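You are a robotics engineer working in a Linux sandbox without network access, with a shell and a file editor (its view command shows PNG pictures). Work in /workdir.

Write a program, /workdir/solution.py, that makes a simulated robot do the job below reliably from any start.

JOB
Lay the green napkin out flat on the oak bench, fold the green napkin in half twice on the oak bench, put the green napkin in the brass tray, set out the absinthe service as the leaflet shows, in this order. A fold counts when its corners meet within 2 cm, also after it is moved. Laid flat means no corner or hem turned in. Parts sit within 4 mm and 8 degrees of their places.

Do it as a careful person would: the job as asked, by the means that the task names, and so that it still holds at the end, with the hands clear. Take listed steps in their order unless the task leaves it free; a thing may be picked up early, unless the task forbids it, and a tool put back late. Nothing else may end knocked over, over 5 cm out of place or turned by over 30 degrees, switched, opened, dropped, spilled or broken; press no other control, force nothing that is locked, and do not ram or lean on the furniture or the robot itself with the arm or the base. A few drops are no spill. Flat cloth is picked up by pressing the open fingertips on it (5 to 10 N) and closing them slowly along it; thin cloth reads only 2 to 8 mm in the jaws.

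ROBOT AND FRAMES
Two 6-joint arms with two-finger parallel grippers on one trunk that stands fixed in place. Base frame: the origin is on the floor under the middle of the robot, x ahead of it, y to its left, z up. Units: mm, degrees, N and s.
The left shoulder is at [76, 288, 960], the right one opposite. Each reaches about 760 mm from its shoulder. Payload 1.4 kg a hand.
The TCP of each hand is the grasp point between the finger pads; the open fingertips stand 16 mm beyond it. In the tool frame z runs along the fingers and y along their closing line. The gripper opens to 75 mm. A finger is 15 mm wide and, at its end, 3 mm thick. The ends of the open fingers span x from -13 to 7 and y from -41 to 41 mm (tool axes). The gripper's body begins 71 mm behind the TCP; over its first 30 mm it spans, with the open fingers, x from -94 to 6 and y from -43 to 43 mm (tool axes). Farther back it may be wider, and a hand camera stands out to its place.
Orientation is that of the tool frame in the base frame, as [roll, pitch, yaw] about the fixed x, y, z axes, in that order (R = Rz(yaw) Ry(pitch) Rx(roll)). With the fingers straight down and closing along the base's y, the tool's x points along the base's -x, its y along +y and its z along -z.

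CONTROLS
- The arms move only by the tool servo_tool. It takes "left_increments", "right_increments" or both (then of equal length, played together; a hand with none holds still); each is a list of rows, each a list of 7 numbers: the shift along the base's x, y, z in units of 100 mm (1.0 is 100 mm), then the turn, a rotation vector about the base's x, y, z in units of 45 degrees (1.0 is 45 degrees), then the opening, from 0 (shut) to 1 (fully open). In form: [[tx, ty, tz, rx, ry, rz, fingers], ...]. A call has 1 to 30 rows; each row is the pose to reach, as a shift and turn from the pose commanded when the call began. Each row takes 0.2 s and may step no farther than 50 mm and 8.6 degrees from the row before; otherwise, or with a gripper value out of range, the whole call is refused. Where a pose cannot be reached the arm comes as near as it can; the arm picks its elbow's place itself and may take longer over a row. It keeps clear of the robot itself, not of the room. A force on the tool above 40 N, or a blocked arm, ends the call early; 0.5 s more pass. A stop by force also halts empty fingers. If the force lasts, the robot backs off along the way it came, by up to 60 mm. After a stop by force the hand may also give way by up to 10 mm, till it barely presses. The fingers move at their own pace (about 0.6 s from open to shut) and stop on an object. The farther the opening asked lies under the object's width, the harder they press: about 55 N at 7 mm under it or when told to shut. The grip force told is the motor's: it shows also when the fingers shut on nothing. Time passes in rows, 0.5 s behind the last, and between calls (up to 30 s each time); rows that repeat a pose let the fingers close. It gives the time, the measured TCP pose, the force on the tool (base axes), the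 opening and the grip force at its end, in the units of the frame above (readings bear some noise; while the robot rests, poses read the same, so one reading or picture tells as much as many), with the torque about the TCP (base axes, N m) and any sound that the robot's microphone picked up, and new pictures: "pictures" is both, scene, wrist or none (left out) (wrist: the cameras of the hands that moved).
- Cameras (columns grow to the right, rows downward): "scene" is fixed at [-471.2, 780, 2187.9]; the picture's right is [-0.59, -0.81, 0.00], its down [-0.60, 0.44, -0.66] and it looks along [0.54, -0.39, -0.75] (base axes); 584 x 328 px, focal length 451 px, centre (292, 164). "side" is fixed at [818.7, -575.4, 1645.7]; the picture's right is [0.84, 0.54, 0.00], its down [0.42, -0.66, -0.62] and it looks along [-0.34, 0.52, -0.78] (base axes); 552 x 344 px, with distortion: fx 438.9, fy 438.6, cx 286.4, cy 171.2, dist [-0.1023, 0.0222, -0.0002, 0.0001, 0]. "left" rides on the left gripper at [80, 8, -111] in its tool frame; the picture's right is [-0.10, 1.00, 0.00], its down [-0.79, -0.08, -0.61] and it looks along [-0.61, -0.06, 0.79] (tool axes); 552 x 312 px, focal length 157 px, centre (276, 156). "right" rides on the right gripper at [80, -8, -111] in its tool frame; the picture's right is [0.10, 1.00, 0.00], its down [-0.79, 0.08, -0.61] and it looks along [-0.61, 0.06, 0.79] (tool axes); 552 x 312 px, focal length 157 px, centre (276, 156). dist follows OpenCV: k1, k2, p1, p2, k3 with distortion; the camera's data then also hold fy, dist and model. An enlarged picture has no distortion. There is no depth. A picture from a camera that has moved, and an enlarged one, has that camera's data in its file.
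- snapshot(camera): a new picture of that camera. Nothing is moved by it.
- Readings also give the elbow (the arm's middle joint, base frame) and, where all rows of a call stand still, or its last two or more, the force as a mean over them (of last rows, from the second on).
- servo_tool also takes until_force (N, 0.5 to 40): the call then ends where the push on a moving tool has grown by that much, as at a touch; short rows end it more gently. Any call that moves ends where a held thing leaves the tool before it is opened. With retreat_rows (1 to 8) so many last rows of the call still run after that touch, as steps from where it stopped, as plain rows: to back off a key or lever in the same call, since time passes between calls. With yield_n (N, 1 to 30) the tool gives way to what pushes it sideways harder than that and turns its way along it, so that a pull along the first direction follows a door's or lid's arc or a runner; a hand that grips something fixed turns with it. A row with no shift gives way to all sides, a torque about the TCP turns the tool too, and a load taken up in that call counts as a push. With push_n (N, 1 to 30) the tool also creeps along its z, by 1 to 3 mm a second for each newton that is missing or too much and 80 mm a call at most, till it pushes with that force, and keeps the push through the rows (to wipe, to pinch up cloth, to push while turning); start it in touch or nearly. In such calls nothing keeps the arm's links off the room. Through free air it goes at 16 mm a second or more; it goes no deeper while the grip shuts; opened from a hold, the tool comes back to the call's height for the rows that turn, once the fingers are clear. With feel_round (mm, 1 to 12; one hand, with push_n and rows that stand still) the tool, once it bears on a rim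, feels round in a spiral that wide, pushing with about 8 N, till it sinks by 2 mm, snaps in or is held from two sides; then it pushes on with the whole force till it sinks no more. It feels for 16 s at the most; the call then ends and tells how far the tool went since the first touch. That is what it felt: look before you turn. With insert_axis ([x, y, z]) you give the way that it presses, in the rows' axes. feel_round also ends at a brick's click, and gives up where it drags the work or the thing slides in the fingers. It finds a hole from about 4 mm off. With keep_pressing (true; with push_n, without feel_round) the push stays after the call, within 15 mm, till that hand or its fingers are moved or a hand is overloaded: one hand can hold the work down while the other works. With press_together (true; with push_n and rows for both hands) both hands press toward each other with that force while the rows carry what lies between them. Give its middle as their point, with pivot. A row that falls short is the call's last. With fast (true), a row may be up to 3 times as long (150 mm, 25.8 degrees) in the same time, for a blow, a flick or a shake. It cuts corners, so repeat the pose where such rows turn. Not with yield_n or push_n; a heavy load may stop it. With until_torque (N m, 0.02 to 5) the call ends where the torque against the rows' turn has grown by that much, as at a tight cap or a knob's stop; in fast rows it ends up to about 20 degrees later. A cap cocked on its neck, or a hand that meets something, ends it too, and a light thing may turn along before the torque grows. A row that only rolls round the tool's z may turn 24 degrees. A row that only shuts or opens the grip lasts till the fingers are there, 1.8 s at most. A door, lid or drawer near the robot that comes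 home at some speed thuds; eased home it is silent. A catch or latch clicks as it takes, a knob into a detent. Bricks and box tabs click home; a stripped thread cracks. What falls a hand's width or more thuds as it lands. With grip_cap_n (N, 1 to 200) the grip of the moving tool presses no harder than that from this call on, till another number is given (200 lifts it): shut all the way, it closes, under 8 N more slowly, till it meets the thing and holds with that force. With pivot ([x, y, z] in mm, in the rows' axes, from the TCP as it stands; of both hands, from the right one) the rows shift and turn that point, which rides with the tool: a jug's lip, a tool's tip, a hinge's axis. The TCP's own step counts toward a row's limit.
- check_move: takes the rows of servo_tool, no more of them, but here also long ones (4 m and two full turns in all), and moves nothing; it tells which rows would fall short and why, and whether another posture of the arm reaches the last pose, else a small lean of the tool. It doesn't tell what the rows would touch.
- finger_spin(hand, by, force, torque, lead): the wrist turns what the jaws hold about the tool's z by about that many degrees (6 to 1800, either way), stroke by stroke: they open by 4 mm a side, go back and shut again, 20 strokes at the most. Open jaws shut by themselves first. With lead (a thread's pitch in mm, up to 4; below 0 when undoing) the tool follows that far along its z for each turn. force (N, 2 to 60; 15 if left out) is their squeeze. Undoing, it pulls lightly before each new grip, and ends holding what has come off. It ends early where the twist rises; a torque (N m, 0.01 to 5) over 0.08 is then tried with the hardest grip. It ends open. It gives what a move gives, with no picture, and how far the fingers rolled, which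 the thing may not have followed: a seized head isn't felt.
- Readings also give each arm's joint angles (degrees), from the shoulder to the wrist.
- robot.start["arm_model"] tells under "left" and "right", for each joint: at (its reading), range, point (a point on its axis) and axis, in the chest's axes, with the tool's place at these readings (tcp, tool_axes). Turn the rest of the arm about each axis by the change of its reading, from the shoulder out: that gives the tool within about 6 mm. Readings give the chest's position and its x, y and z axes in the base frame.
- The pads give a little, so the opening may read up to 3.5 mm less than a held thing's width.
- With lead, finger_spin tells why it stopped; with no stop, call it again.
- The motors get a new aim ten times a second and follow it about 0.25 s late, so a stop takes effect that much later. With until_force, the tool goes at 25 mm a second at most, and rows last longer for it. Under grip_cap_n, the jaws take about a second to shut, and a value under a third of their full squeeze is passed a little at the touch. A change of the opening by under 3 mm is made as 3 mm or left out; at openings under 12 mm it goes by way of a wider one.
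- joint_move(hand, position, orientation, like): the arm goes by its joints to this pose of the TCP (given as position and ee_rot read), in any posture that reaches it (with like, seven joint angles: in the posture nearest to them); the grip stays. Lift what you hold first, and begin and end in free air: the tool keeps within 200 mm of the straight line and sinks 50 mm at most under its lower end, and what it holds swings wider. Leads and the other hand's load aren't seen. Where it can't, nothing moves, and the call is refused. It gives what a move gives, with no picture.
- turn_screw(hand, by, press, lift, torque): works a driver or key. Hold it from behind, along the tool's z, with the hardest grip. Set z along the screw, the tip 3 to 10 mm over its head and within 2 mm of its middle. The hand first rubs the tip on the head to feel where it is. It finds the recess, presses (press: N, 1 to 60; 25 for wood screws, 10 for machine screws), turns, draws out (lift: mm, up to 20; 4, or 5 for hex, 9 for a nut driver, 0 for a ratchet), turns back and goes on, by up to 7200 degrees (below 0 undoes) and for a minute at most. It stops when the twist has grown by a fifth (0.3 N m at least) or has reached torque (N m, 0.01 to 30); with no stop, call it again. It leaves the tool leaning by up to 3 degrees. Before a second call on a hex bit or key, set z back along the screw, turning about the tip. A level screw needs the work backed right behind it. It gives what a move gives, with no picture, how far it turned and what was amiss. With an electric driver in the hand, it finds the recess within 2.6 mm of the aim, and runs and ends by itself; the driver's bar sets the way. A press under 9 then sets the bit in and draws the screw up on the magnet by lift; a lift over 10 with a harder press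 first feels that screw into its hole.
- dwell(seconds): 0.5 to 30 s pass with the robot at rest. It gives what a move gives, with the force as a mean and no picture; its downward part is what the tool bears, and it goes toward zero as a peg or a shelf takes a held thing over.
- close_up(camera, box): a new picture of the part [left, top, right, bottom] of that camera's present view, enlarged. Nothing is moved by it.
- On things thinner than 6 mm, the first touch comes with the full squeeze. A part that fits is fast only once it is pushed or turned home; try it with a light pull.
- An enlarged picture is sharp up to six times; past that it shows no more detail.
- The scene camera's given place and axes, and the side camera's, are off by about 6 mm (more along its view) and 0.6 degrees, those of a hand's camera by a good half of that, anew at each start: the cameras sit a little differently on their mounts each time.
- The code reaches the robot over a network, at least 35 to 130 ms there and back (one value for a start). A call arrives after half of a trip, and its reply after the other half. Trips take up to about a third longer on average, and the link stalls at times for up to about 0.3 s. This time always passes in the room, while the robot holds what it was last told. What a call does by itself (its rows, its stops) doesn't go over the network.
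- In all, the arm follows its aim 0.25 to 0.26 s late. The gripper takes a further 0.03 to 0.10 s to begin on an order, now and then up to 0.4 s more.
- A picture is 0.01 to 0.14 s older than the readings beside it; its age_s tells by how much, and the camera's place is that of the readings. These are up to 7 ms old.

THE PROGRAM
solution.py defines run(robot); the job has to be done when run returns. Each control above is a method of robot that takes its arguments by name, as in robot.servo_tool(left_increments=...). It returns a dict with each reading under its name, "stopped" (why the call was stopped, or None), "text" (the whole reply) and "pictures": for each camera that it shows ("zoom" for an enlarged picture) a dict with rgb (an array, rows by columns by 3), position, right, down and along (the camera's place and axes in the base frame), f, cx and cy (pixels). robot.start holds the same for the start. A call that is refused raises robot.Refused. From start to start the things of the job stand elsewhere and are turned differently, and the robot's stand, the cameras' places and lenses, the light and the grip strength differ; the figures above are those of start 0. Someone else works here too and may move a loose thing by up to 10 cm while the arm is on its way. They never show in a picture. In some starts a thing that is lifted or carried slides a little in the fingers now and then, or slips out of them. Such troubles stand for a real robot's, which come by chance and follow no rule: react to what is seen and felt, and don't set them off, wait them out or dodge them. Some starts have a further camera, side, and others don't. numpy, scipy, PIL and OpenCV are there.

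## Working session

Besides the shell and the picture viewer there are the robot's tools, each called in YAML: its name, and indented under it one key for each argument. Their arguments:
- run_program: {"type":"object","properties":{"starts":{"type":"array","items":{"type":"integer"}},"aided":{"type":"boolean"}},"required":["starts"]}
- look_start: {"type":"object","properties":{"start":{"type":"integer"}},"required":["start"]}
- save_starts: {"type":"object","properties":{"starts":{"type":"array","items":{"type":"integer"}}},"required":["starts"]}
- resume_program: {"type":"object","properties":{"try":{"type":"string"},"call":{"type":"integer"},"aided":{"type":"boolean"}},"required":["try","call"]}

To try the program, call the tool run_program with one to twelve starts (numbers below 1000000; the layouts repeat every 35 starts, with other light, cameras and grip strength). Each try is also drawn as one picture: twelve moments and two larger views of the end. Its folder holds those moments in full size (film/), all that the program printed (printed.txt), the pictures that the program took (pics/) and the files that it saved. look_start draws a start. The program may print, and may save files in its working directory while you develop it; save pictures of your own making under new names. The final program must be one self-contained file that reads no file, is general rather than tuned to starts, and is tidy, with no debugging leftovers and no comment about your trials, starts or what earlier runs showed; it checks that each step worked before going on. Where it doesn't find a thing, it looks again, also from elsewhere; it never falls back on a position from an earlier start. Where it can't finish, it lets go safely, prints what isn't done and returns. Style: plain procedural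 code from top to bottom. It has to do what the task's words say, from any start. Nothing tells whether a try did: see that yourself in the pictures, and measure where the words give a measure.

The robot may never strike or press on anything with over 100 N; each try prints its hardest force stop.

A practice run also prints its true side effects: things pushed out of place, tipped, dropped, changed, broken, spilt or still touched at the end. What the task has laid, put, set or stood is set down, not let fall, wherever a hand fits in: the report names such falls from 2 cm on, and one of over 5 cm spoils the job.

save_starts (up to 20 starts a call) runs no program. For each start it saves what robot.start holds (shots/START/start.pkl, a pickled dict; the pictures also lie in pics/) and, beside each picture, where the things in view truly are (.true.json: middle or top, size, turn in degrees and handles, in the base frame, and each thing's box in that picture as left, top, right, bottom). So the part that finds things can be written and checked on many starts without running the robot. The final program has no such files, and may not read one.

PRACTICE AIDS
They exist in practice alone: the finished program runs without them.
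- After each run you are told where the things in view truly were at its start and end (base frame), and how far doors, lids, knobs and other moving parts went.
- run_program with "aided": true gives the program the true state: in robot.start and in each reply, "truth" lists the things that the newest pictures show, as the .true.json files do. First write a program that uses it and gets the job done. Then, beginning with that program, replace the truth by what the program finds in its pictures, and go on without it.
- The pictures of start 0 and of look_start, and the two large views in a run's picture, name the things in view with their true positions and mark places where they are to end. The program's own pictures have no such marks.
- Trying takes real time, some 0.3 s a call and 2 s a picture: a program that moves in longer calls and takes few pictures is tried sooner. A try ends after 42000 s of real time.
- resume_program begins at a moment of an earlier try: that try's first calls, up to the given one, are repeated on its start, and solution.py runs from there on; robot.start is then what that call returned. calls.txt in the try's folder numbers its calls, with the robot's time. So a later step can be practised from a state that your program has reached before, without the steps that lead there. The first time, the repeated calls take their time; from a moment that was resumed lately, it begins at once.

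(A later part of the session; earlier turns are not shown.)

```bash
cd /workdir/dev; ls; ls src; cat src/50_parts*
```

```text
__pycache__
ba.py
ba2.py
base.py
both.py
bright.py
chk.py
common.py
devlog.py
e1.py
e2.py
e3.py
e4.py
e5.py
e6.py
e7.py
f2.py
f3.py
fake.py
film.py
fin.sh
final_113.py
final_128.py
final_129.py
fo.py
free.pkl
gv.py
j1.py
jj.py
kk.py
land.pkl
last.py
lib.py
lv.py
m_all.py
m_asm.py
m_c1.py
m_c2.py
m_cap.py
m_cloth.py
m_col.py
m_face.py
m_feet.py
m_h1.py
m_jm.py
m_p1.py
m_p2.py
m_roll.py
m_t1.py
m_t2.py
m_tent.py
m_tmp.py
m_unfold.py
m_x.py
maps.py
mk.sh
mkshapes.py
mos.py
moved.py
off.py
oo.py
ortho.py
ortho2.py
osheet.py
ot.py
ov.py
parts.pkl
plog.py
pp.py
pv.py
pv2.py
pv3.py
pv4.py
queue.txt
shapes.pkl
sheet.py
sp.py
src
src_128
src_old10
src_old11
src_old12
src_old13
src_old14
src_old15
src_old16
src_old17
src_old8
src_old9
sub.py
t1.py
t10.py
t11.py
t12.py
t13.py
t14.py
t15.py
t16.py
t17.py
t18.py
t19.py
t2.py
t20.py
t21.py
t22.py
t23.py
t24.py
t25.py
t26.py
t3.py
t30.py
t31.py
t32.py
t33.py
t34.py
t35.py
t4.py
t40.py
t41.py
t42.py
t43.py
t43b.py
t44.py
t45.py
t46.py
t47.py
t48.py
t49.py
t5.py
t50.py
t6.py
t7.py
t8.py
t9.py
t_cc.py
t_dry.py
t_dry2.py
t_first.py
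t_first2.py
t_heap.py
t_hems.py
t_hung.py
t_hung2.py
t_land.py
t_land2.py
t_meet.py
t_meet2.py
t_op.py
t_op2.py
t_pin.py
t_roll.py
t_roll2.py
t_s.py
t_set.py
t_steep.py
t_stop.py
t_tail.py
t_tail2.py
t_tent.py
t_time.py
t_tow.py
t_trunk.py
t_tuck.py
t_tuck2.py
t_tuck3.py
t_views.py
td.py
tip.py
tr0.pkl
tr1.pkl
tr2.pkl
trunk.pkl
ts.py
zz.py
00_head.py
10_arm.py
15_plan.py
20_cam.py
22_scene.py
25_see_cloth.py
30_cloth.py
35_fold.py
40_see_parts.py
45_find_parts.py
50_parts.py
60_run.py


# ---------------------------------------------------------------- planning the moves of parts

# How wide each part is in the jaws, how hard it is gripped and what it weighs.
GRIPS = {"glass": (57, 35, 1.0), "carafe": (26, 35, 1.0), "miniature": (16, 35, 0.5), "bowl": (56, 25, 0.4), "cube": (16, 9, 0),
         "stopper": (27, 35, 0.2), "stirrer": (12, 35, 0.1)}
PAD = np.array([-3.0, 0, 8])
FINGER = np.array([(x, y, z) for z, back, thick in ((16, -7, 3), (8, -14, 5), (0, -20, 7), (-10, -29, 10), (-20, -37, 14), (-32, -47, 18), (-45, -58, 23), (-58, -70, 27))
                   for x in np.linspace(back, 6, 2 - back // 9) for y in (0, thick / 2, thick)])
HEEL = np.array([(-92, y, z) for y in (-15, 0, 15) for z in (-73, -95)])


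def gape(name):
    """How wide the fingers open to take a part: less inside the bowl, more for one that lies."""
    pose = JOB["things"][name]
    spare = 10 if name == "cube" and pose[0][2] > PLANK_TOP + 40 else 26 if 45 < tilt_of(pose) < 135 else 16
    return min(FULL_OPENING, GRIPS[name][0] + spare)


def room_for_hand(pose, opening, apart):
    """How far the right hand is from the bench and from all things but the named ones."""
    place, axes = pose
    fingers = place + np.concatenate([(FINGER + min(opening, FULL_OPENING) / 2 * Y) * (1, side, 1) for side in (-1, 1)] + [HEEL]) @ axes.T
    body = balls("right", place, axes)[np.r_[HAND_BALLS[:, 2] < -70, [True] * 7]]
    return min([room_for(fingers, apart)] + [(-depth_in(PARTS[name], (body[:, :3] - foot) @ turned) - body[:, 3]).min()
                                             for name, (foot, turned) in JOB["things"].items() if name not in apart])


def ways_to_hold(name, pose, lean, opening, top):
    """The tool's poses from which it can hold a part at this lean to its axis, coming straight down from this height, with their costs."""
    found = []
    for yaw in range(0, 360, 90 if name == "cube" else 10 if 45 < tilt_of(pose) < 135 else 15):
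        axes = pose[1] @ pointing(yaw, lean)
        place = hold_of(name, pose) - axes @ PAD
        place[0] += np.clip(215 - place[0], 0, max(0, (opening - GRIPS[name][0]) / 2 - 5)) * (abs(axes[0, 1]) > 0.9)
        if axes[2, 2] < -0.3 and abs(axes[2, 1]) < 0.45:
            cost = 150 * abs(axes[2, 1]) + 20 * (1 + axes[2, 2]) + max(strain("right", over(place, z), axes, True, [], 55) for z in (place[2], top))
            if cost < 200:
                room = min(room_for_hand((place + up * Z, axes), opening, [name]) for up in (4, 20, 45, 80))
                sight = np.linspace(place, place + 35 * Z + axes @ ARM["right"]["mount"][0], 20)
                cost += 80 * sum(length(place - where) < 15 and length(turn_of(axes @ turned.T)) < 8 for where, turned in JOB["blocked"])
                found.append((cost + max(0, 9 - room) ** 2 + 3 * np.clip(8 - room_for(sight, [name]), 0, 20), (place, axes)))
    return found


def over(place, z):
    """The place at this height over another; beside the trunk, a little farther out."""
    return at_height(place, z) + max(0, 222 - place[0]) * ramp(z - place[2], 20, 60) * X


def refusal(pose, opening):
    """What it costs that the right hand comes down this near the trunk, where only the robot can tell what it allows."""
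    if min(pose[0][0], within(pose, -150 * Z)[0][0]) > 285:
        return 0
    order = ARM["right"]["order"]
    stops = [pose[0] + (60, 0, 90), over(pose[0], pose[0][2] + 60), pose[0] + 3 * X, pose[0] - 5 * X]
    stops = [joints("right", stop, pose[1]) - ARM["right"]["offset"] for stop in stops]
    (place, axes), (places, all_axes) = forward("right", order), forward("right", [(order + stops[0]) / 2, *stops])
    rows = np.c_[(places - place) / 100, turn_of(all_axes @ axes.T) / 45, np.full(5, opening / FULL_OPENING)]
    short = JOB["robot"].check_move(right_increments=rows.tolist())["text"].partition("fall short:")[2].partition("(")[0]
    return np.inf if "3" in short or "4" in short else 50 * ("5" in short)


def way_across(name, start, end, rise):
    """The lowest good way, as poses of the tool, on which a part is carried between two holds, and its cost."""
    held = (skin(name, JOB["things"][name]) - start[0]) @ start[1]
    ways = []
    for up in range(0, 141, 20):
        height = max(start[0][2] + 45, end[0][2] + rise) + up
        stops = [(over(start[0], height), start[1]), (over(end[0], height), end[1])]
        poses = [stops[0], *line(*stops, 20)]
        room = min(min(room_for(place + held @ axes.T, [name]), room_for_hand((place, axes), GRIPS[name][0], [name])) for place, axes in poses)
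        ways.append((stops, max(strain("right", *pose, True, [], 55) for pose in poses) + max(0, 15 - room) ** 2 + up / 20))
        if room > 15:
            break
    return min(ways, key=lambda way: way[1])


def plan_move(name, goal, rise):
    """The cost of the best move of a part to this pose, its hold and its way. The part comes down by `rise` at least."""
    pose, width = JOB["things"][name], GRIPS[name][0]
    pairs, plans = [], [(np.inf, None, None)]
    for lean in range(-170, 181, 10) if tilt_of(pose) + tilt_of(goal) > 45 else range(-30, 41, 10):
        starts = ways_to_hold(name, pose, lean, gape(name), HIGH)
        ends = ways_to_hold(name, goal, lean, width + 8, max(HIGH, hold_of(name, goal)[2] + rise)) if starts else []
        for start_cost, start in starts if ends else []:
            costs = [cost + length(turn_of(end[1] @ start[1].T)) / 20 for cost, end in ends]
            pairs.append((start_cost + min(costs) + abs(lean - 15) / 10, start, ends[np.argmin(costs)][1]))
    for cost, start, end in sorted(pairs, key=lambda pair: pair[0]):
        limit = min(400, *(plan[0] for plan in plans)) - 8
        if len(plans) > 14 or cost > limit:
            break
        cost += refusal(start, gape(name)) + refusal(end, gape(name))
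        if cost < limit:
            way, way_cost = way_across(name, start, end, rise)
            plans.append((cost + way_cost, start, way))
    return min(plans, key=lambda plan: plan[0])


def free_places(name):
    """A few places on the board, apart from each other, with the most room round them for this part."""
    foot, axes = JOB["things"]["board"]
    places = foot + level_grid((-75, -130), (105, 135), 10, PARTS["board"]["box"][2]).reshape(-1, 3) @ axes.T
    room = np.min([-depth_in(PARTS[other], (places + up * Z - where) @ turned) for other, (where, turned) in JOB["things"].items()
                   if other not in (name, "board") for up in (5, 20)], axis=0)
    worth, found = np.minimum(room, extent(name)[0] + 30) - abs(places[:, 0] - 370) / 20, []
    for _ in range(4):
        found.append(places[worth.argmax()])
        worth[length(places - found[-1]) < 70] = -np.inf
    return [place for place in found if room[length(places - place).argmin()] > extent(name)[0] + 6]


def squared(name, pose):
    """The same pose, told with the part's y level, and for the cube with its topmost face as its top. A slight tilt is left out."""
    middle, axes = within(pose, extent(name)[1] / 2 * Z)
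    if name == "cube":
        axes = max(axes @ Rotation.create_group("O").as_matrix(), key=lambda axes: axes[2, 2])
    if tilt_of((middle, axes)) < (7 if name != "stirrer" else 0.5):
        axes = turn(heading(axes[:, 0]) * Z)
        return (middle - 8 * Z if name == "cube" else hold_of(name, pose) - PARTS[name]["hold"] * Z), axes
    if name != "cube":
        axes = turn(heading(axes[:, 2]) * Z) @ turn(tilt_of(pose) * Y)
    return middle - extent(name)[1] / 2 * axes[:, 2], axes


def plan_parking(name):
    """A goal on the board, with the cost, hold and way of the move: upright, or else lying crosswise, as it can best be stood up."""
    places, tilt = free_places(name), tilt_of(JOB["things"][name])
    best = None, np.inf, None, None
    for axes in [STILL] + [turn(bearing * Z) @ turn(np.interp(tilt, (120, 170), (90, 112)) * Y) for bearing in (90, -90) if tilt > 45]:
        points = skin(name, (0 * Z, axes))
        for goal in ((place - at_height(points.mean(0), points[:, 2].min()), axes) for place in places):
            if best[1] > 35 + tilt_of(goal) and room_for(skin(name, goal), [name, "board"]) > 4:
                cost, hold, way = plan_move(name, goal, 40)
                best = min(best, (goal, cost + tilt_of(goal), hold, way), key=lambda plan: plan[1])
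    return best


# ---------------------------------------------------------------- handling the parts

def grips(name):
    return -6 < ARM["right"]["opening"] - GRIPS[name][0] < 4.5 and JOB["reply"]["right_gripper_force"] > 3


def convey(name, *stops, **options):
    """Takes the held part through these poses of the tool. Tells whether it is still in the hand."""
    for stop in stops:
        for _ in range(3):
            if not grips(name) or not move("right", stop, **options)["stopped"]:
                break
    return grips(name)


def open_and_rise():
    """Opens the fingers a little and goes straight up."""
    set_fingers("right", min(ARM["right"]["opening"] + 9, FULL_OPENING), grip_cap_n=200)
    show('right', 'open')  #dev
    raise_by(["right"], 22, 8, push=0 * Z, free=False)
    move("right", over(ARM["right"]["aim"][0], max(HIGH, ARM["right"]["aim"][0][2] + 1)))


def pick_up(name, hold):
    """Takes a part at this hold, if it is still seen there from just over it. Tells whether it is in the hand."""
    (place, axes), pose, (width, force, weight) = hold, JOB["things"][name], GRIPS[name]
    top = skin(name, pose)[:, 2].max() + 32
    travel({"right": (over(place, max(HIGH, top)), axes)}, gape(name))
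    move("right", over(place, top))
    settle("right", 2)
    view = look("right", box_round(skin(name, pose), 8))
    found, score = fit_part(name, pose, [view], [X, Y], [], 3) if seen(view, skin(name, pose)).mean() > 0.5 else (pose, 1)
    log('   seen', (found[0] - pose[0]).round(1), round(score, 2)); sketch([view], {name: found})  #dev
    if score < 0.22 or length(found[0] - pose[0]) > 9:
        return False
    note(name, found)
    place = place + found[0] - pose[0]
    move("right", over(place, top - 8), place + 20 * Z, place, step=10, free=False)
    if length(tool("right")[0] - place) > 6:
        JOB["blocked"].append(hold)
        return False
    set_fingers("right", width + 4, rest=1)
    set_fingers("right", 0, grip_cap_n=force, rest=5)
    show('right', 'shut')  #dev
    place, axes = tool("right")
    JOB["held"] = (found[0] - place) @ axes - (hold_of(name, found) - place) @ axes[:, 1] * Y, axes.T @ found[1]
    return convey(name, (over(place, place[2] + 35), axes), step=10, push=weight * Z, free=False)


def held_pose():
    """Where the part in the hand is."""
    place, axes = tool("right")
    return place + axes @ JOB["held"][0], axes @ JOB["held"][1]


def presenting(name, goal, up):
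    """The tool's pose at which the held part is so far over this pose, turned no more than need be."""
    axes = ARM["right"]["aim"][1]
    axes = turn(np.degrees(np.cross(axes @ JOB["held"][1][:, 2], goal[1][:, 2]))) @ axes
    if name == "cube":
        axes = turn(wrap(heading(goal[1][:, 0]) - heading(axes @ JOB["held"][1][:, 0]), 90) * Z) @ axes
    return goal[0] + up * Z - axes @ JOB["held"][0], axes


def see_held(name, goal, up):
    """Comes down to so far over the goal, and looks on the way, against two backgrounds, how the part lies in the fingers."""
    views = []
    for height in (up + 20, up):
        if not convey(name, presenting(name, goal, height), step=20):
            return False
        views.append(look("right", box_round(skin(name, held_pose()), 8)))
    views[0].update(place=views[1]["place"], axes=views[1]["axes"], tool=views[1]["tool"])
    place, axes = tool("right")
    closing = axes[:, 1]
    shifts = [np.cross(Z, closing)] if name == "cube" else [Z, np.cross(Z, closing) / 2, closing / 3]
    if name == "stirrer":
        pose, score = fit_part(name, held_pose(), views, shifts, [np.cross(closing, Z)], 2, 0.3, 0.03)
        angles = np.arange(-12, 12, 0.15)
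        feet, turned = changed(name, pose, np.outer(angles, np.r_[0 * Z, closing]))
        best = np.argmax(edge_scorer("tip", pose, views, 0.3)(feet, turned) - 0.02 * np.log1p(angles ** 2))
        pose = feet[best], turned[best]
    else:
        fits = [fit_part(name, changed(name, held_pose(), np.r_[0 * Z, swung * closing]), views, shifts, [closing] * (name != "cube"), 2.5, 0.3, 0.02)
                for swung in ([0] if name == "cube" else [0, -11, 11])]
        pose, score = max(fits, key=lambda fit: fit[1] + 0.05 * (fit is fits[0]))
    log('   held', ((pose[0] - place) @ axes - JOB['held'][0]).round(1), round(score, 2), off(name, pose)); sketch(views[1:], {name: pose})  #dev
    JOB["held"] = (pose[0] - place) @ axes, axes.T @ pose[1]
    return True


def see_base(name):
    """Looks past the held part at what it is to go on, and notes its pose. Tells whether it is still there."""
    base = SEATS[name][0]
    pose, seat = JOB["things"][base], seat_of(name)[0]
    points = skin(base, pose)
    in_front = {name: held_pose(), **{part: JOB["things"][part] for part in JOB["seated"] if base == "plank"}}
    view = behind(look("right", box_round(points[length(points - seat) < 85], 6)), in_front)
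    found, score = fit_part(base, pose, [view], [X, Y], [Z] * (base == "plank"), 2.5, 0.3, 0.01)
    log('   base', (within(found, SEATS[name][1])[0] - seat).round(1), round(score, 2), off(base, found)); sketch([view], {base: found})  #dev
    if score > 0.25:
        note(base, found)
    return score > 0.25


def hover(name, goal, up):
    """Brings the foot of the held part right over this pose, from above. Returns the pose that it aimed at for that."""
    aim = goal
    for margin in (0.8, 0.8, 0.8, 0.9, 1.0, 1.2, 1.5, np.inf):
        move("right", presenting(name, aim, up + 14), presenting(name, aim, up), step=8)
        miss = (held_pose()[0] - goal[0]) * [1, 1, 0]
        log('   hover', miss.round(1), round(tilt_of(held_pose()), 1))  #dev
        if length(miss) < margin + 0.5 * (SEATS[name][0] != "plank"):
            return aim
        aim = aim[0] - np.clip(0.3 * miss, -0.6, 0.6), aim[1]
        move("right", presenting(name, aim, up + 8))
        settle("right", 1.0, 2)


def release(name):
    """Lets go of the part that stands on something."""
    note(name, held_pose())
    move("right", tool("right"), push=0 * Z, free=False)
    open_and_rise()


def set_part_down(name, goal):
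    """Sets the held part down on a level place. Tells whether it got there."""
    if see_held(name, goal, 20) and convey(name, presenting(name, goal, 8), presenting(name, goal, -2), step=5, free=False):
        release(name)
        return True
    return False


def press_home(name, goal):
    """Lowers the held part into its seat, and pushes it on if it may be sticking part of the way in. Returns its miss."""
    sink = SEATS[name][2]
    aim = hover(name, goal, sink + 5 if sink else 3)
    peek(name, 'hover')  #dev
    if sink:
        convey(name, presenting(name, aim, -2.5), step=3, free=False)
    *aside, height = held_pose()[0] - goal[0]
    if height < sink - 1 if name == "stopper" else 2.5 < height < sink - 2.5 and length(aside) < 3.5:
        for force in (8, 16, 27, 3):
            convey(name, presenting(name, goal, held_pose()[0][2] - goal[0][2]), push=-force * Z, free=False, rest=5)
        log('   press', round(height, 1), (held_pose()[0] - goal[0]).round(1))  #dev
    return held_pose()[0] - goal[0]


def insert(name):
    """Sets the held part into its seat. If it keeps catching on the rim, it is aimed a little to each side in turn."""
    sink = SEATS[name][2]
    for aside in [0 * Z, 0 * Z, *1.7 * along(np.array([0, 120, 240, 60, 180, 300]))]:
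        if not (see_held(name, seat_of(name), sink + 16) and see_base(name)):
            return False
        miss = press_home(name, (seat_of(name)[0] + aside, seat_of(name)[1]))
        log('   down', miss.round(1), JOB['reply']['right_force']); peek(name, 'down')  #dev
        if not grips(name):
            return False
        if miss[2] < (max(2.5, sink / 3) if sink else 7) and length(miss[:2]) < 4 + sink / 6:
            release(name)
            return True
        convey(name, tool("right"), push=GRIPS[name][2] * Z, free=False)
        convey(name, tool("right")[0] + 15 * Z, free=False)
    return False


def is_seated(name, tries):
    """Looks at a part and what it stands on, and tells whether it is at its seat. Nothing centres the cube, so at first it is judged strictly."""
    seat = seat_of(name)
    points = skin(name, seat) if name != "cube" else skin("bowl", JOB["things"]["bowl"])
    views = close_views(box_round(points, 18), [name, SEATS[name][0]])
    if name == "cube":
        note("bowl", refit("bowl", JOB["things"]["bowl"], views, 2, 0.4, False)[0])
        seat = seat_of(name)
    pose, score = fit_part(name, seat, views, STILL, STILL[2:] if name == "cube" else STILL[:2], 3, 0.4, 0.005)
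    miss = hold_of(name, pose) - hold_of(name, seat)
    skew = length(turn_of(pose[1] @ seat[1].T)) * (name != "stirrer")
    log('seated?', name, miss.round(1), round(skew, 1), round(score, 2)); sketch(views, {name: pose}); peek(name, 'end', False)  #dev
    least, aside, above = {"stopper": (0.35, 5, 8), "stirrer": (0.25, 7.2, 5), "cube": (0.25, 2.2 + tries / 5, 5)}.get(name, (0.25, 5, 5))
    return score > least and skew < 6 and length(miss[:2]) < aside and abs(miss[2]) < above


def park(name):
    """Takes a part to a free place on the board, upright if it can be. Tells whether there was a way to try."""
    goal, cost, hold, way = plan_parking(name)
    log('== park', name, round(min(cost, 999)), *([goal[0].round(), round(tilt_of(goal)), desc('right', *hold), desc('right', *way[1])] if hold else []))  #dev
    if cost < 300 and not (pick_up(name, hold) and convey(name, *way, step=28) and set_part_down(name, goal)):
        open_and_rise()
    return cost < 300


def take_to_seat(name):
    """Takes a part to its seat, or back if it won't go in, or first to a place from where it can. Tells whether it went in."""
    start = JOB["things"][name]
    cost, hold, way = plan_move(name, seat_of(name), SEATS[name][2] + 36)
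    log('== plan', name, round(min(cost, 999)), *([desc('right', *hold), desc('right', *way[1]), round(way[1][0][2])] if hold else []))  #dev
    if cost > 300 or name != "stirrer" and start[0][2] < PLANK_TOP + 40 and (cost > 150 or tilt_of(start) > 30):
        if not park(name):
            raise Unfinished(f"there is no way to take the {name}")
        return False
    if pick_up(name, hold) and convey(name, *way, step=28) and insert(name):
        return True
    if not (convey(name, *way[::-1], step=28) and set_part_down(name, start)):
        open_and_rise()
    return False


def set_out(name):
    """Puts a part at its seat."""
    for tries in range(7):
        if tries or not JOB["seated"]:
            locate("plank")
        locate(name)
        foot, axes = squared(name, JOB["things"][name])
        near = length(foot - seat_of(name)[0]) < 12
        note(name, (at_height(foot, seat_of(name)[0][2]) if near and name == "cube" else foot, axes))
        if near and is_seated(name, tries) or take_to_seat(name) and is_seated(name, tries):
            JOB["seated"].append(name)
            note(name, seat_of(name))
            return
    raise Unfinished(f"the {name} did not go into its seat")


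def in_the_way(name, margin=0):
    """Tells whether a part lies beside the board, where the napkin is to be spread, or the cube so near the plank that it would be hemmed in."""
    points, (foot, axes) = skin(name, JOB["things"][name]), JOB["things"]["board"]
    plank = (points - JOB["things"]["plank"][0]) @ JOB["things"]["plank"][1]
    return ((points - foot) @ axes)[:, 0].min() < margin - 140 or name == "cube" and depth_in(PARTS["plank"], plank).max() > -30 - margin


def clear_bench():
    """Puts the parts that are in the way on free places of the board."""
    for name in SEATS:
        for _ in range(4):
            if name in JOB["things"] and name not in ("glass", "carafe") and not in_the_way(name, 10):
                break
            locate(name)
            note(name, squared(name, JOB["things"][name]))
            if not (in_the_way(name) and park(name)):
                break
```

```bash
cd /workdir; ls; ls tries 2>/dev/null | tail -15; cat dev/zz.py
```

```text
__pycache__
dev
pics
runs
shots
solution.py
start0
view
import sys
from common import *
cols,w=int(sys.argv[1]),int(sys.argv[2]); ims=[]
for a in sys.argv[3:]:
    r,rg=a.split('@'); lo,hi=map(int,rg.split(':'))
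    for f in sorted(glob.glob(f'/workdir/runs/{r}/pics/*.png'),key=lambda f:int(os.path.basename(f).split('_')[0])):
        if lo<=int(os.path.basename(f).split('_')[0])<=hi:
            im=cv2.imread(f)[...,::-1]; im=cv2.resize((255*(im/255.)**.75).astype(np.uint8),(w,int(w*.565)),interpolation=cv2.INTER_AREA); cv2.putText(im,r[-4:]+' '+os.path.basename(f)[:-4],(3,14),0,.45,(255,255,0),1); ims.append(im)
while len(ims)%cols: ims.append(ims[0]*0)
save('z',tile(ims,cols)); print(len(ims))
```

```bash
cd /workdir; ls runs | tail -14; cat dev/src/45_find_parts.py; cat dev/src/60_run.py
```

```text
128_start1061
128_start1062
129_start1063
129_start1064
129_start1065
129_start1066
129_start1067
129_start1068
129_start1069
129_start1079
129_start1080
129_start1082
129_start1083
129_start1084
# ---------------------------------------------------------------- keeping track of the parts

HIGH = 915.0

# For each part, in the leaflet's order: what it goes on, where its foot is then, and how deep it sinks in.
SEATS = {
    "glass": ("plank", (-78, 0, 8), 8),
    "carafe": ("plank", (-6, 0, 8), 8),
    "miniature": ("plank", (52, 0, 8), 8),
    "bowl": ("glass", (0, 0, 79.3), 11),
    "cube": ("bowl", (0, 0, 3), 0),
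    "stopper": ("carafe", (0, 0, 98.7), 13),
    "stirrer": ("socket", (0, 0, 2), 27),
}


def within(pose, place):
    """The pose of a thing that stands at this place of another."""
    return pose[0] + pose[1] @ place, pose[1]


def hold_of(name, pose):
    return within(pose, PARTS[name]["hold"] * Z)[0]


def seat_of(name):
    base, place, _ = SEATS[name]
    return within(JOB["things"][base], place)[0], JOB["things"]["plank"][1]


def box_round(points, margin):
    return np.stack(np.meshgrid(*np.transpose([np.min(points, 0) - margin, np.max(points, 0) + margin])), -1).reshape(-1, 3)


def note(name, pose):
    """Keeps in mind where a thing is, with all that is on it, and sets the posts that the arms keep clear of."""
    things = JOB["things"]
    things[name] = pose
    for fixture, (owner, place) in FIXTURES.items():
        if owner == name:
            note(fixture, within(pose, place))
    for part in JOB["seated"]:
        if SEATS[part][0] == name:
            note(part, seat_of(part))
    JOB["posts"] = list(JOB["others"])
    for name in things.keys() & {*SEATS, "plank", "socket"}:
        (radius, height), (foot, axes) = extent(name), things[name]
        ends = foot + np.array([-75 * X, 75 * X] if name == "plank" else [0 * Z, height * Z]) @ axes.T
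        JOB["posts"] += [(x, y, min(radius, 40) + 11, skin(name, things[name])[:, 2].max())
                         for x, y, _ in np.linspace(*ends, 1 + round(length((ends[1] - ends[0])[:2]) / 45))]


def behind(view, poses):
    """The view with these parts counted as standing in front."""
    covers = list(view["other"])
    for name, (foot, axes) in poses.items():
        radii, heights = np.transpose(PARTS[name].get("profile", [(11, 0), (11, 16)]))
        covers += [(*(foot + height * axes[:, 2]), 0.9 * np.interp(height, heights, radii)) for height in np.arange(radii[0], heights[-1], 6)]
    return {**{key: value for key, value in view.items() if key != "clear"}, "other": covers}


def refit_plank(views, reach):
    pose, parts = JOB["things"]["plank"], {name: JOB["things"][name] for name in JOB["seated"]}
    if parts:
        return fit_part("plank", pose, [behind(view, parts) for view in views], [X, Y], [Z], reach)
    return refit("plank", pose, views, reach, 0.4, False)


def look_round():
    """Pictures of the whole board from six places over it."""
    middle, views = JOB["things"]["board"][0], []
    for ahead, left, yaw in ((-70, 150, 20), (50, 170, 60), (10, -30, 95), (50, -110, 0), (-80, -110, -20), (-10, 90, -60)):
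        place = at_height(middle + (ahead, left, 0), 965)
        travel({"right": (place, reaching("right", place, yaw))}, FULL_OPENING)
        views.append(look("right"))
    return views


def take_stock(views=()):
    """Looks round and notes where the board and all the loose parts are. Returns the likely poses of each."""
    views = [*views, *look_round()]
    note("board", refit("board", JOB["things"]["board"], views, 3, 1.2, False)[0])
    middle = JOB["things"]["board"][0]
    found = {name: search(name, views, np.array([JOB["front"], middle[1] - 190, BENCH + 5]), middle + (280, 340, 140))
             for name in SEATS if name not in JOB["seated"]}
    (foot, axes), score = find_plank(views)
    found["plank"] = [((at_height(foot, JOB["things"]["plank"][0][2]) if JOB["seated"] else foot, axes), score)]
    for name, options in found.items():
        if options:
            note(name, options[0][0])
    log('stock', *[f"{n[:4]} {off(n, o[0][0])} {[round(float(s), 2) for _, s in o]}" for n, o in found.items() if o])  #dev
    return {name: [pose for pose, _ in options] for name, options in found.items()}


def room_for(points, apart=()):
    """How far these points are from the bench, the trunk and all things but the named ones."""
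    room = min(points[:, 2].min() - BENCH, (points[:, [0, 2]] - TRUNK).max(1).min())
    for name in JOB["things"].keys() - set(apart):
        local = (points - JOB["things"][name][0]) @ JOB["things"][name][1]
        room = min(room, np.maximum(-depth_in(PARTS[name], local), depth_in(HOLLOWS[name], local) if name in HOLLOWS else -np.inf).min())
    return room


def close_views(points, names):
    """Enlarged pictures of these points from two sides, from which no other things than the named ones stand before them."""
    target, views, bearings = (points.min(0) + points.max(0)) / 2, [], np.arange(0, 360, 30)
    for _ in range(2):
        options = []
        for bearing in bearings:
            pose, cost = viewpoint("right", target, bearing, 30, np.clip(1070 - target[2], 240, 310), aheads=[16])
            sight = target + np.outer(np.arange(0, 200, 10), along(bearing) / 2 + 0.87 * Z)
            cost += max(0, 12 - room_for(sight, [*names, "board", "plank"])) + 3 * max(0, 25 - (sight[:, [0, 2]] - TRUNK).max(1).min())
            options.append((cost + 4 * max(0, HIGH - pose[0][2]) + 3 * max(0, 55 - (pose[0][[0, 2]] - TRUNK).max()), bearing, pose))
        _, bearing, pose = min(options, key=lambda option: option[0])
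        travel({"right": pose}, FULL_OPENING)
        views.append(look("right", points))
        bearings = bearings[abs(wrap(bearings - bearing)) > 70]
    return views


def stirrer_in_tube(pose, views):
    """The stirrer's rod is hard to see: where it stands in a tube, its foot is taken to be at the foot of that."""
    head = hold_of("stirrer", pose)
    for tube in ("holder", "socket"):
        if length(head - hold_of("stirrer", JOB["things"][tube])) < 20:
            way = unit(head - refit(tube, JOB["things"][tube], views, 3, 0.4, False)[0][0])
            return head - PARTS["stirrer"]["hold"] * way, turn(np.degrees(np.cross(Z, way)))
    return pose


def examine(name, pose):
    """Looks closely at where a part is thought to be, and notes its pose. Tells whether it is there."""
    views = close_views(box_round(skin(name, pose), 12), [name])
    if name == "plank":
        found = [refit_plank(views, 4)]
    else:
        spot = within(pose, SPOTS[name][0] * Z)[0]
        found = search(name, views, spot - 30, spot + 30, 1, [pose])
    log('examine', name, *[f"{off(name, p)} {s:.2f}" for p, s in found])  #dev
    if not found or found[0][1] < (0.36 if name == "plank" else 0.39):
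        sketch(views, {name: p for p, s in found})  #dev
        return False
    note(name, stirrer_in_tube(found[0][0], views) if name == "stirrer" else found[0][0])
    sketch(views, {name: JOB['things'][name]})  #dev
    return True


def locate(name):
    """Makes sure where a part is; if it is not where it was last seen, looks for it all round."""
    if name in JOB["things"] and examine(name, JOB["things"][name]):
        return
    if not any(examine(name, pose) for pose in take_stock()[name]):
        raise Unfinished(f"the {name} is not to be seen")


# ---------------------------------------------------------------- the job

def get_bearings():
    """Calibrates the arms and notes where the things on the bench are."""
    views = calibrate()
    learn_bench(views)
    for v, w in zip(views, VIEWS): w['play'] = v['play']  #dev
    heap, own = outline(views, high=(800, 500)), [view for view in views if view["hand"] == "right"]
    JOB.update(front=front_edge(views), others=pale_posts(views), things={}, seated=[], blocked=[], tray=find_tray(views)[:2],
               heap=heap[0].mean(0) if heap else at_height(SHOULDER["left"] + 350 * X, BENCH))
    note("board", find_board(own)[0])
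    stand_back("left")
    take_stock(own)


def make_room():
    """Chooses the lane in which the napkin is handled and slides the tray out of it."""
    JOB["lane"] = max(JOB["things"]["board"][0][1] + 373, JOB["things"]["plank"][0][1] + 355)
    stand_back(*SIDE)
    JOB["home"] = JOB["tray"] = see_tray(JOB["tray"][0])
    slide_tray(parking_place(*JOB["home"]))


def stow_napkin():
    make_room()
    mark('parked')  #dev
    put_in_tray(fold_napkin(JOB["heap"]))


def return_tray():
    if "home" in JOB:
        JOB["tray"] = see_tray(JOB["tray"][0])
        slide_tray(JOB["home"][0])


def set_out_service():
    for name in SEATS:
        set_out(name)


def withdraw():
    """Lowers whatever is still held till it is borne, lets go of it and takes the hands out of the way."""
    for hand, arm in ARM.items():
        if arm["opening"] > 0.5 and JOB["reply"][hand + "_gripper_force"] > 1.5:
            raise_by([hand], min(-1, BENCH + 30 - arm["aim"][0][2]), 10, free=False, until_force=12)
            set_fingers(hand, min(FULL_OPENING, arm["opening"] + 20))
        raise_by([hand], max(1, HIGH - arm["aim"][0][2]), grip_cap_n=200)
    stand_back(*SIDE)


def attempt(step, what):
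    """Takes a step of the job and says so if it fails. Tells whether it is done."""
    try:
        step()
        return True
    except (Unfinished, JOB["robot"].Refused) as trouble:
        print(f"Not done: {what} ({trouble}).")
        return False


def run(robot):
    wake(robot)
    if not attempt(get_bearings, "the whole job"):
        return
    for step, what in ((clear_bench, "clearing the bench"), (stow_napkin, "spreading, folding and putting away the napkin"),
                       (return_tray, "sliding the tray back"), (set_out_service, "setting out the service")):
        attempt(step, what)
        attempt(withdraw, "taking the hands out of the way")
```

```bash
cd /workdir; ls runs/129_start1066; sed -n '695,735p' runs/129_start1066/calls.txt | cut -c1-260; ls runs/129_start1066/pics | tail -30
```

```text
calls.txt
film
film.png
pics
printed.txt
solution.py
695 1558.3 s close_up
696 1565.0 s servo_tool
697 1566.1 s servo_tool
698 1566.2 s close_up
699 1568.5 s servo_tool
700 1570.3 s servo_tool
701 1576.4 s servo_tool
717_zoom.json
717_zoom.png
727_zoom.json
727_zoom.png
729_zoom.json
729_zoom.png
731_zoom.json
731_zoom.png
733_zoom.json
733_zoom.png
735_right.json
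735_right.png
737_right.json
737_right.png
739_right.json
739_right.png
741_right.json
741_right.png
743_right.json
743_right.png
745_right.json
745_right.png
747_zoom.json
747_zoom.png
749_zoom.json
749_zoom.png
751_zoom.json
751_zoom.png
754_zoom.json
754_zoom.png
```

```bash
cd /workdir/dev; python3 zz.py 3 480 129_start1066@699:733; sed -n '700,760p' ../runs/129_start1066/calls.txt | tr '\n' ';'
```

```text
12
700 1570.3 s servo_tool;701 1576.4 s servo_tool;
```

View /workdir/view/z.png

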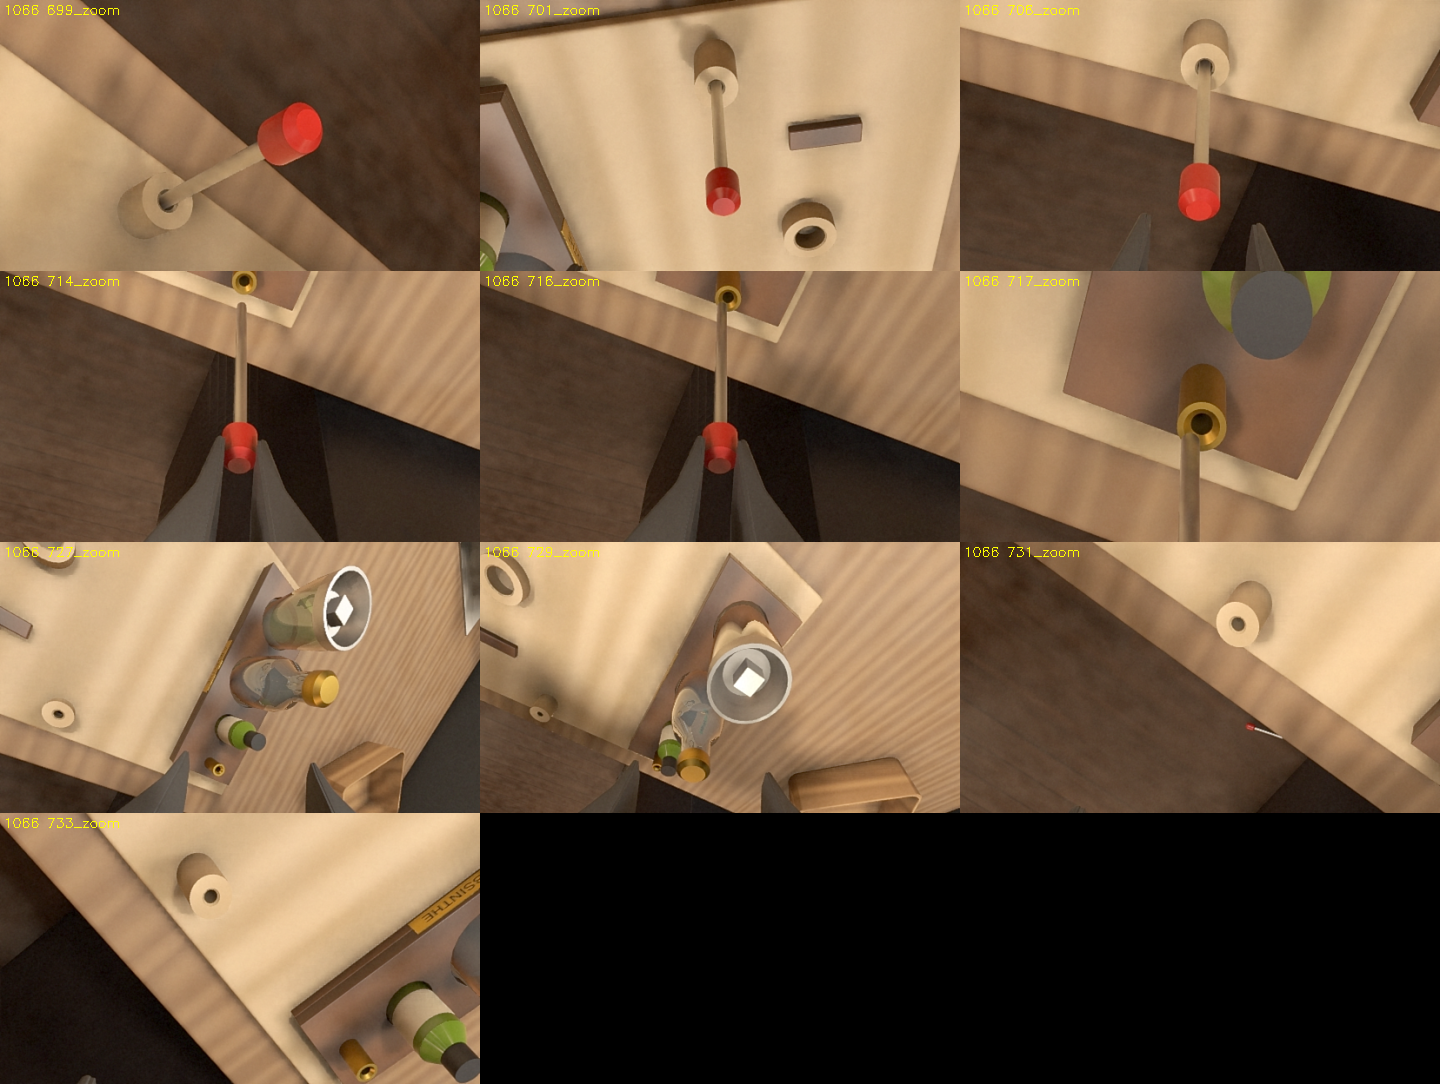

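```bash
cd /workdir/dev; sed -n '640,701p' ../runs/129_start1066/calls.txt | tr '\n' ';'; python3 zz.py 3 480 129_start1079@934:984
```

```text
640 1458.2 s close_up;641 1461.9 s servo_tool;642 1462.0 s close_up;643 1465.0 s servo_tool;644 1465.1 s close_up;645 1469.0 s servo_tool;646 1469.2 s close_up;647 1476.7 s servo_tool;648 1478.5 s servo_tool;649 1481.2 s servo_tool;650 1483.8 s servo_tool;651 1484.0 s close_up;652 1486.4 s servo_tool;653 1487.7 s servo_tool;654 1489.7 s servo_tool;655 1492.2 s servo_tool;656 1494.2 s servo_tool;657 1497.0 s servo_tool;658 1498.9 s servo_tool;659 1499.0 s close_up;660 1501.1 s servo_tool;661 1501.2 s close_up;662 1501.3 s close_up;663 1503.8 s servo_tool;664 1507.8 s servo_tool;665 1509.1 s servo_tool;666 1510.9 s servo_tool;667 1513.2 s servo_tool;668 1515.0 s servo_tool;669 1515.8 s joint_move;670 1518.7 s servo_tool;671 1518.8 s close_up;672 1522.2 s servo_tool;673 1522.3 s close_up;674 1525.1 s servo_tool;675 1525.2 s close_up;676 1528.3 s servo_tool;677 1528.5 s close_up;678 1532.1 s servo_tool;679 1532.2 s snapshot;680 1535.0 s servo_tool;681 1535.1 s snapshot;682 1537.9 s servo_tool;683 1538.1 s snapshot;684 1542.5 s servo_tool;685 1542.7 s snapshot;686 1545.1 s servo_tool;687 1545.2 s snapshot;688 1548.1 s servo_tool;689 1548.2 s snapshot;690 1552.1 s servo_tool;691 1552.2 s close_up;692 1555.3 s servo_tool;693 1555.5 s close_up;694 1558.2 s servo_tool;695 1558.3 s close_up;696 1565.0 s servo_tool;697 1566.1 s servo_tool;698 1566.2 s close_up;699 1568.5 s servo_tool;700 1570.3 s servo_tool;701 1576.4 s servo_tool;15
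```

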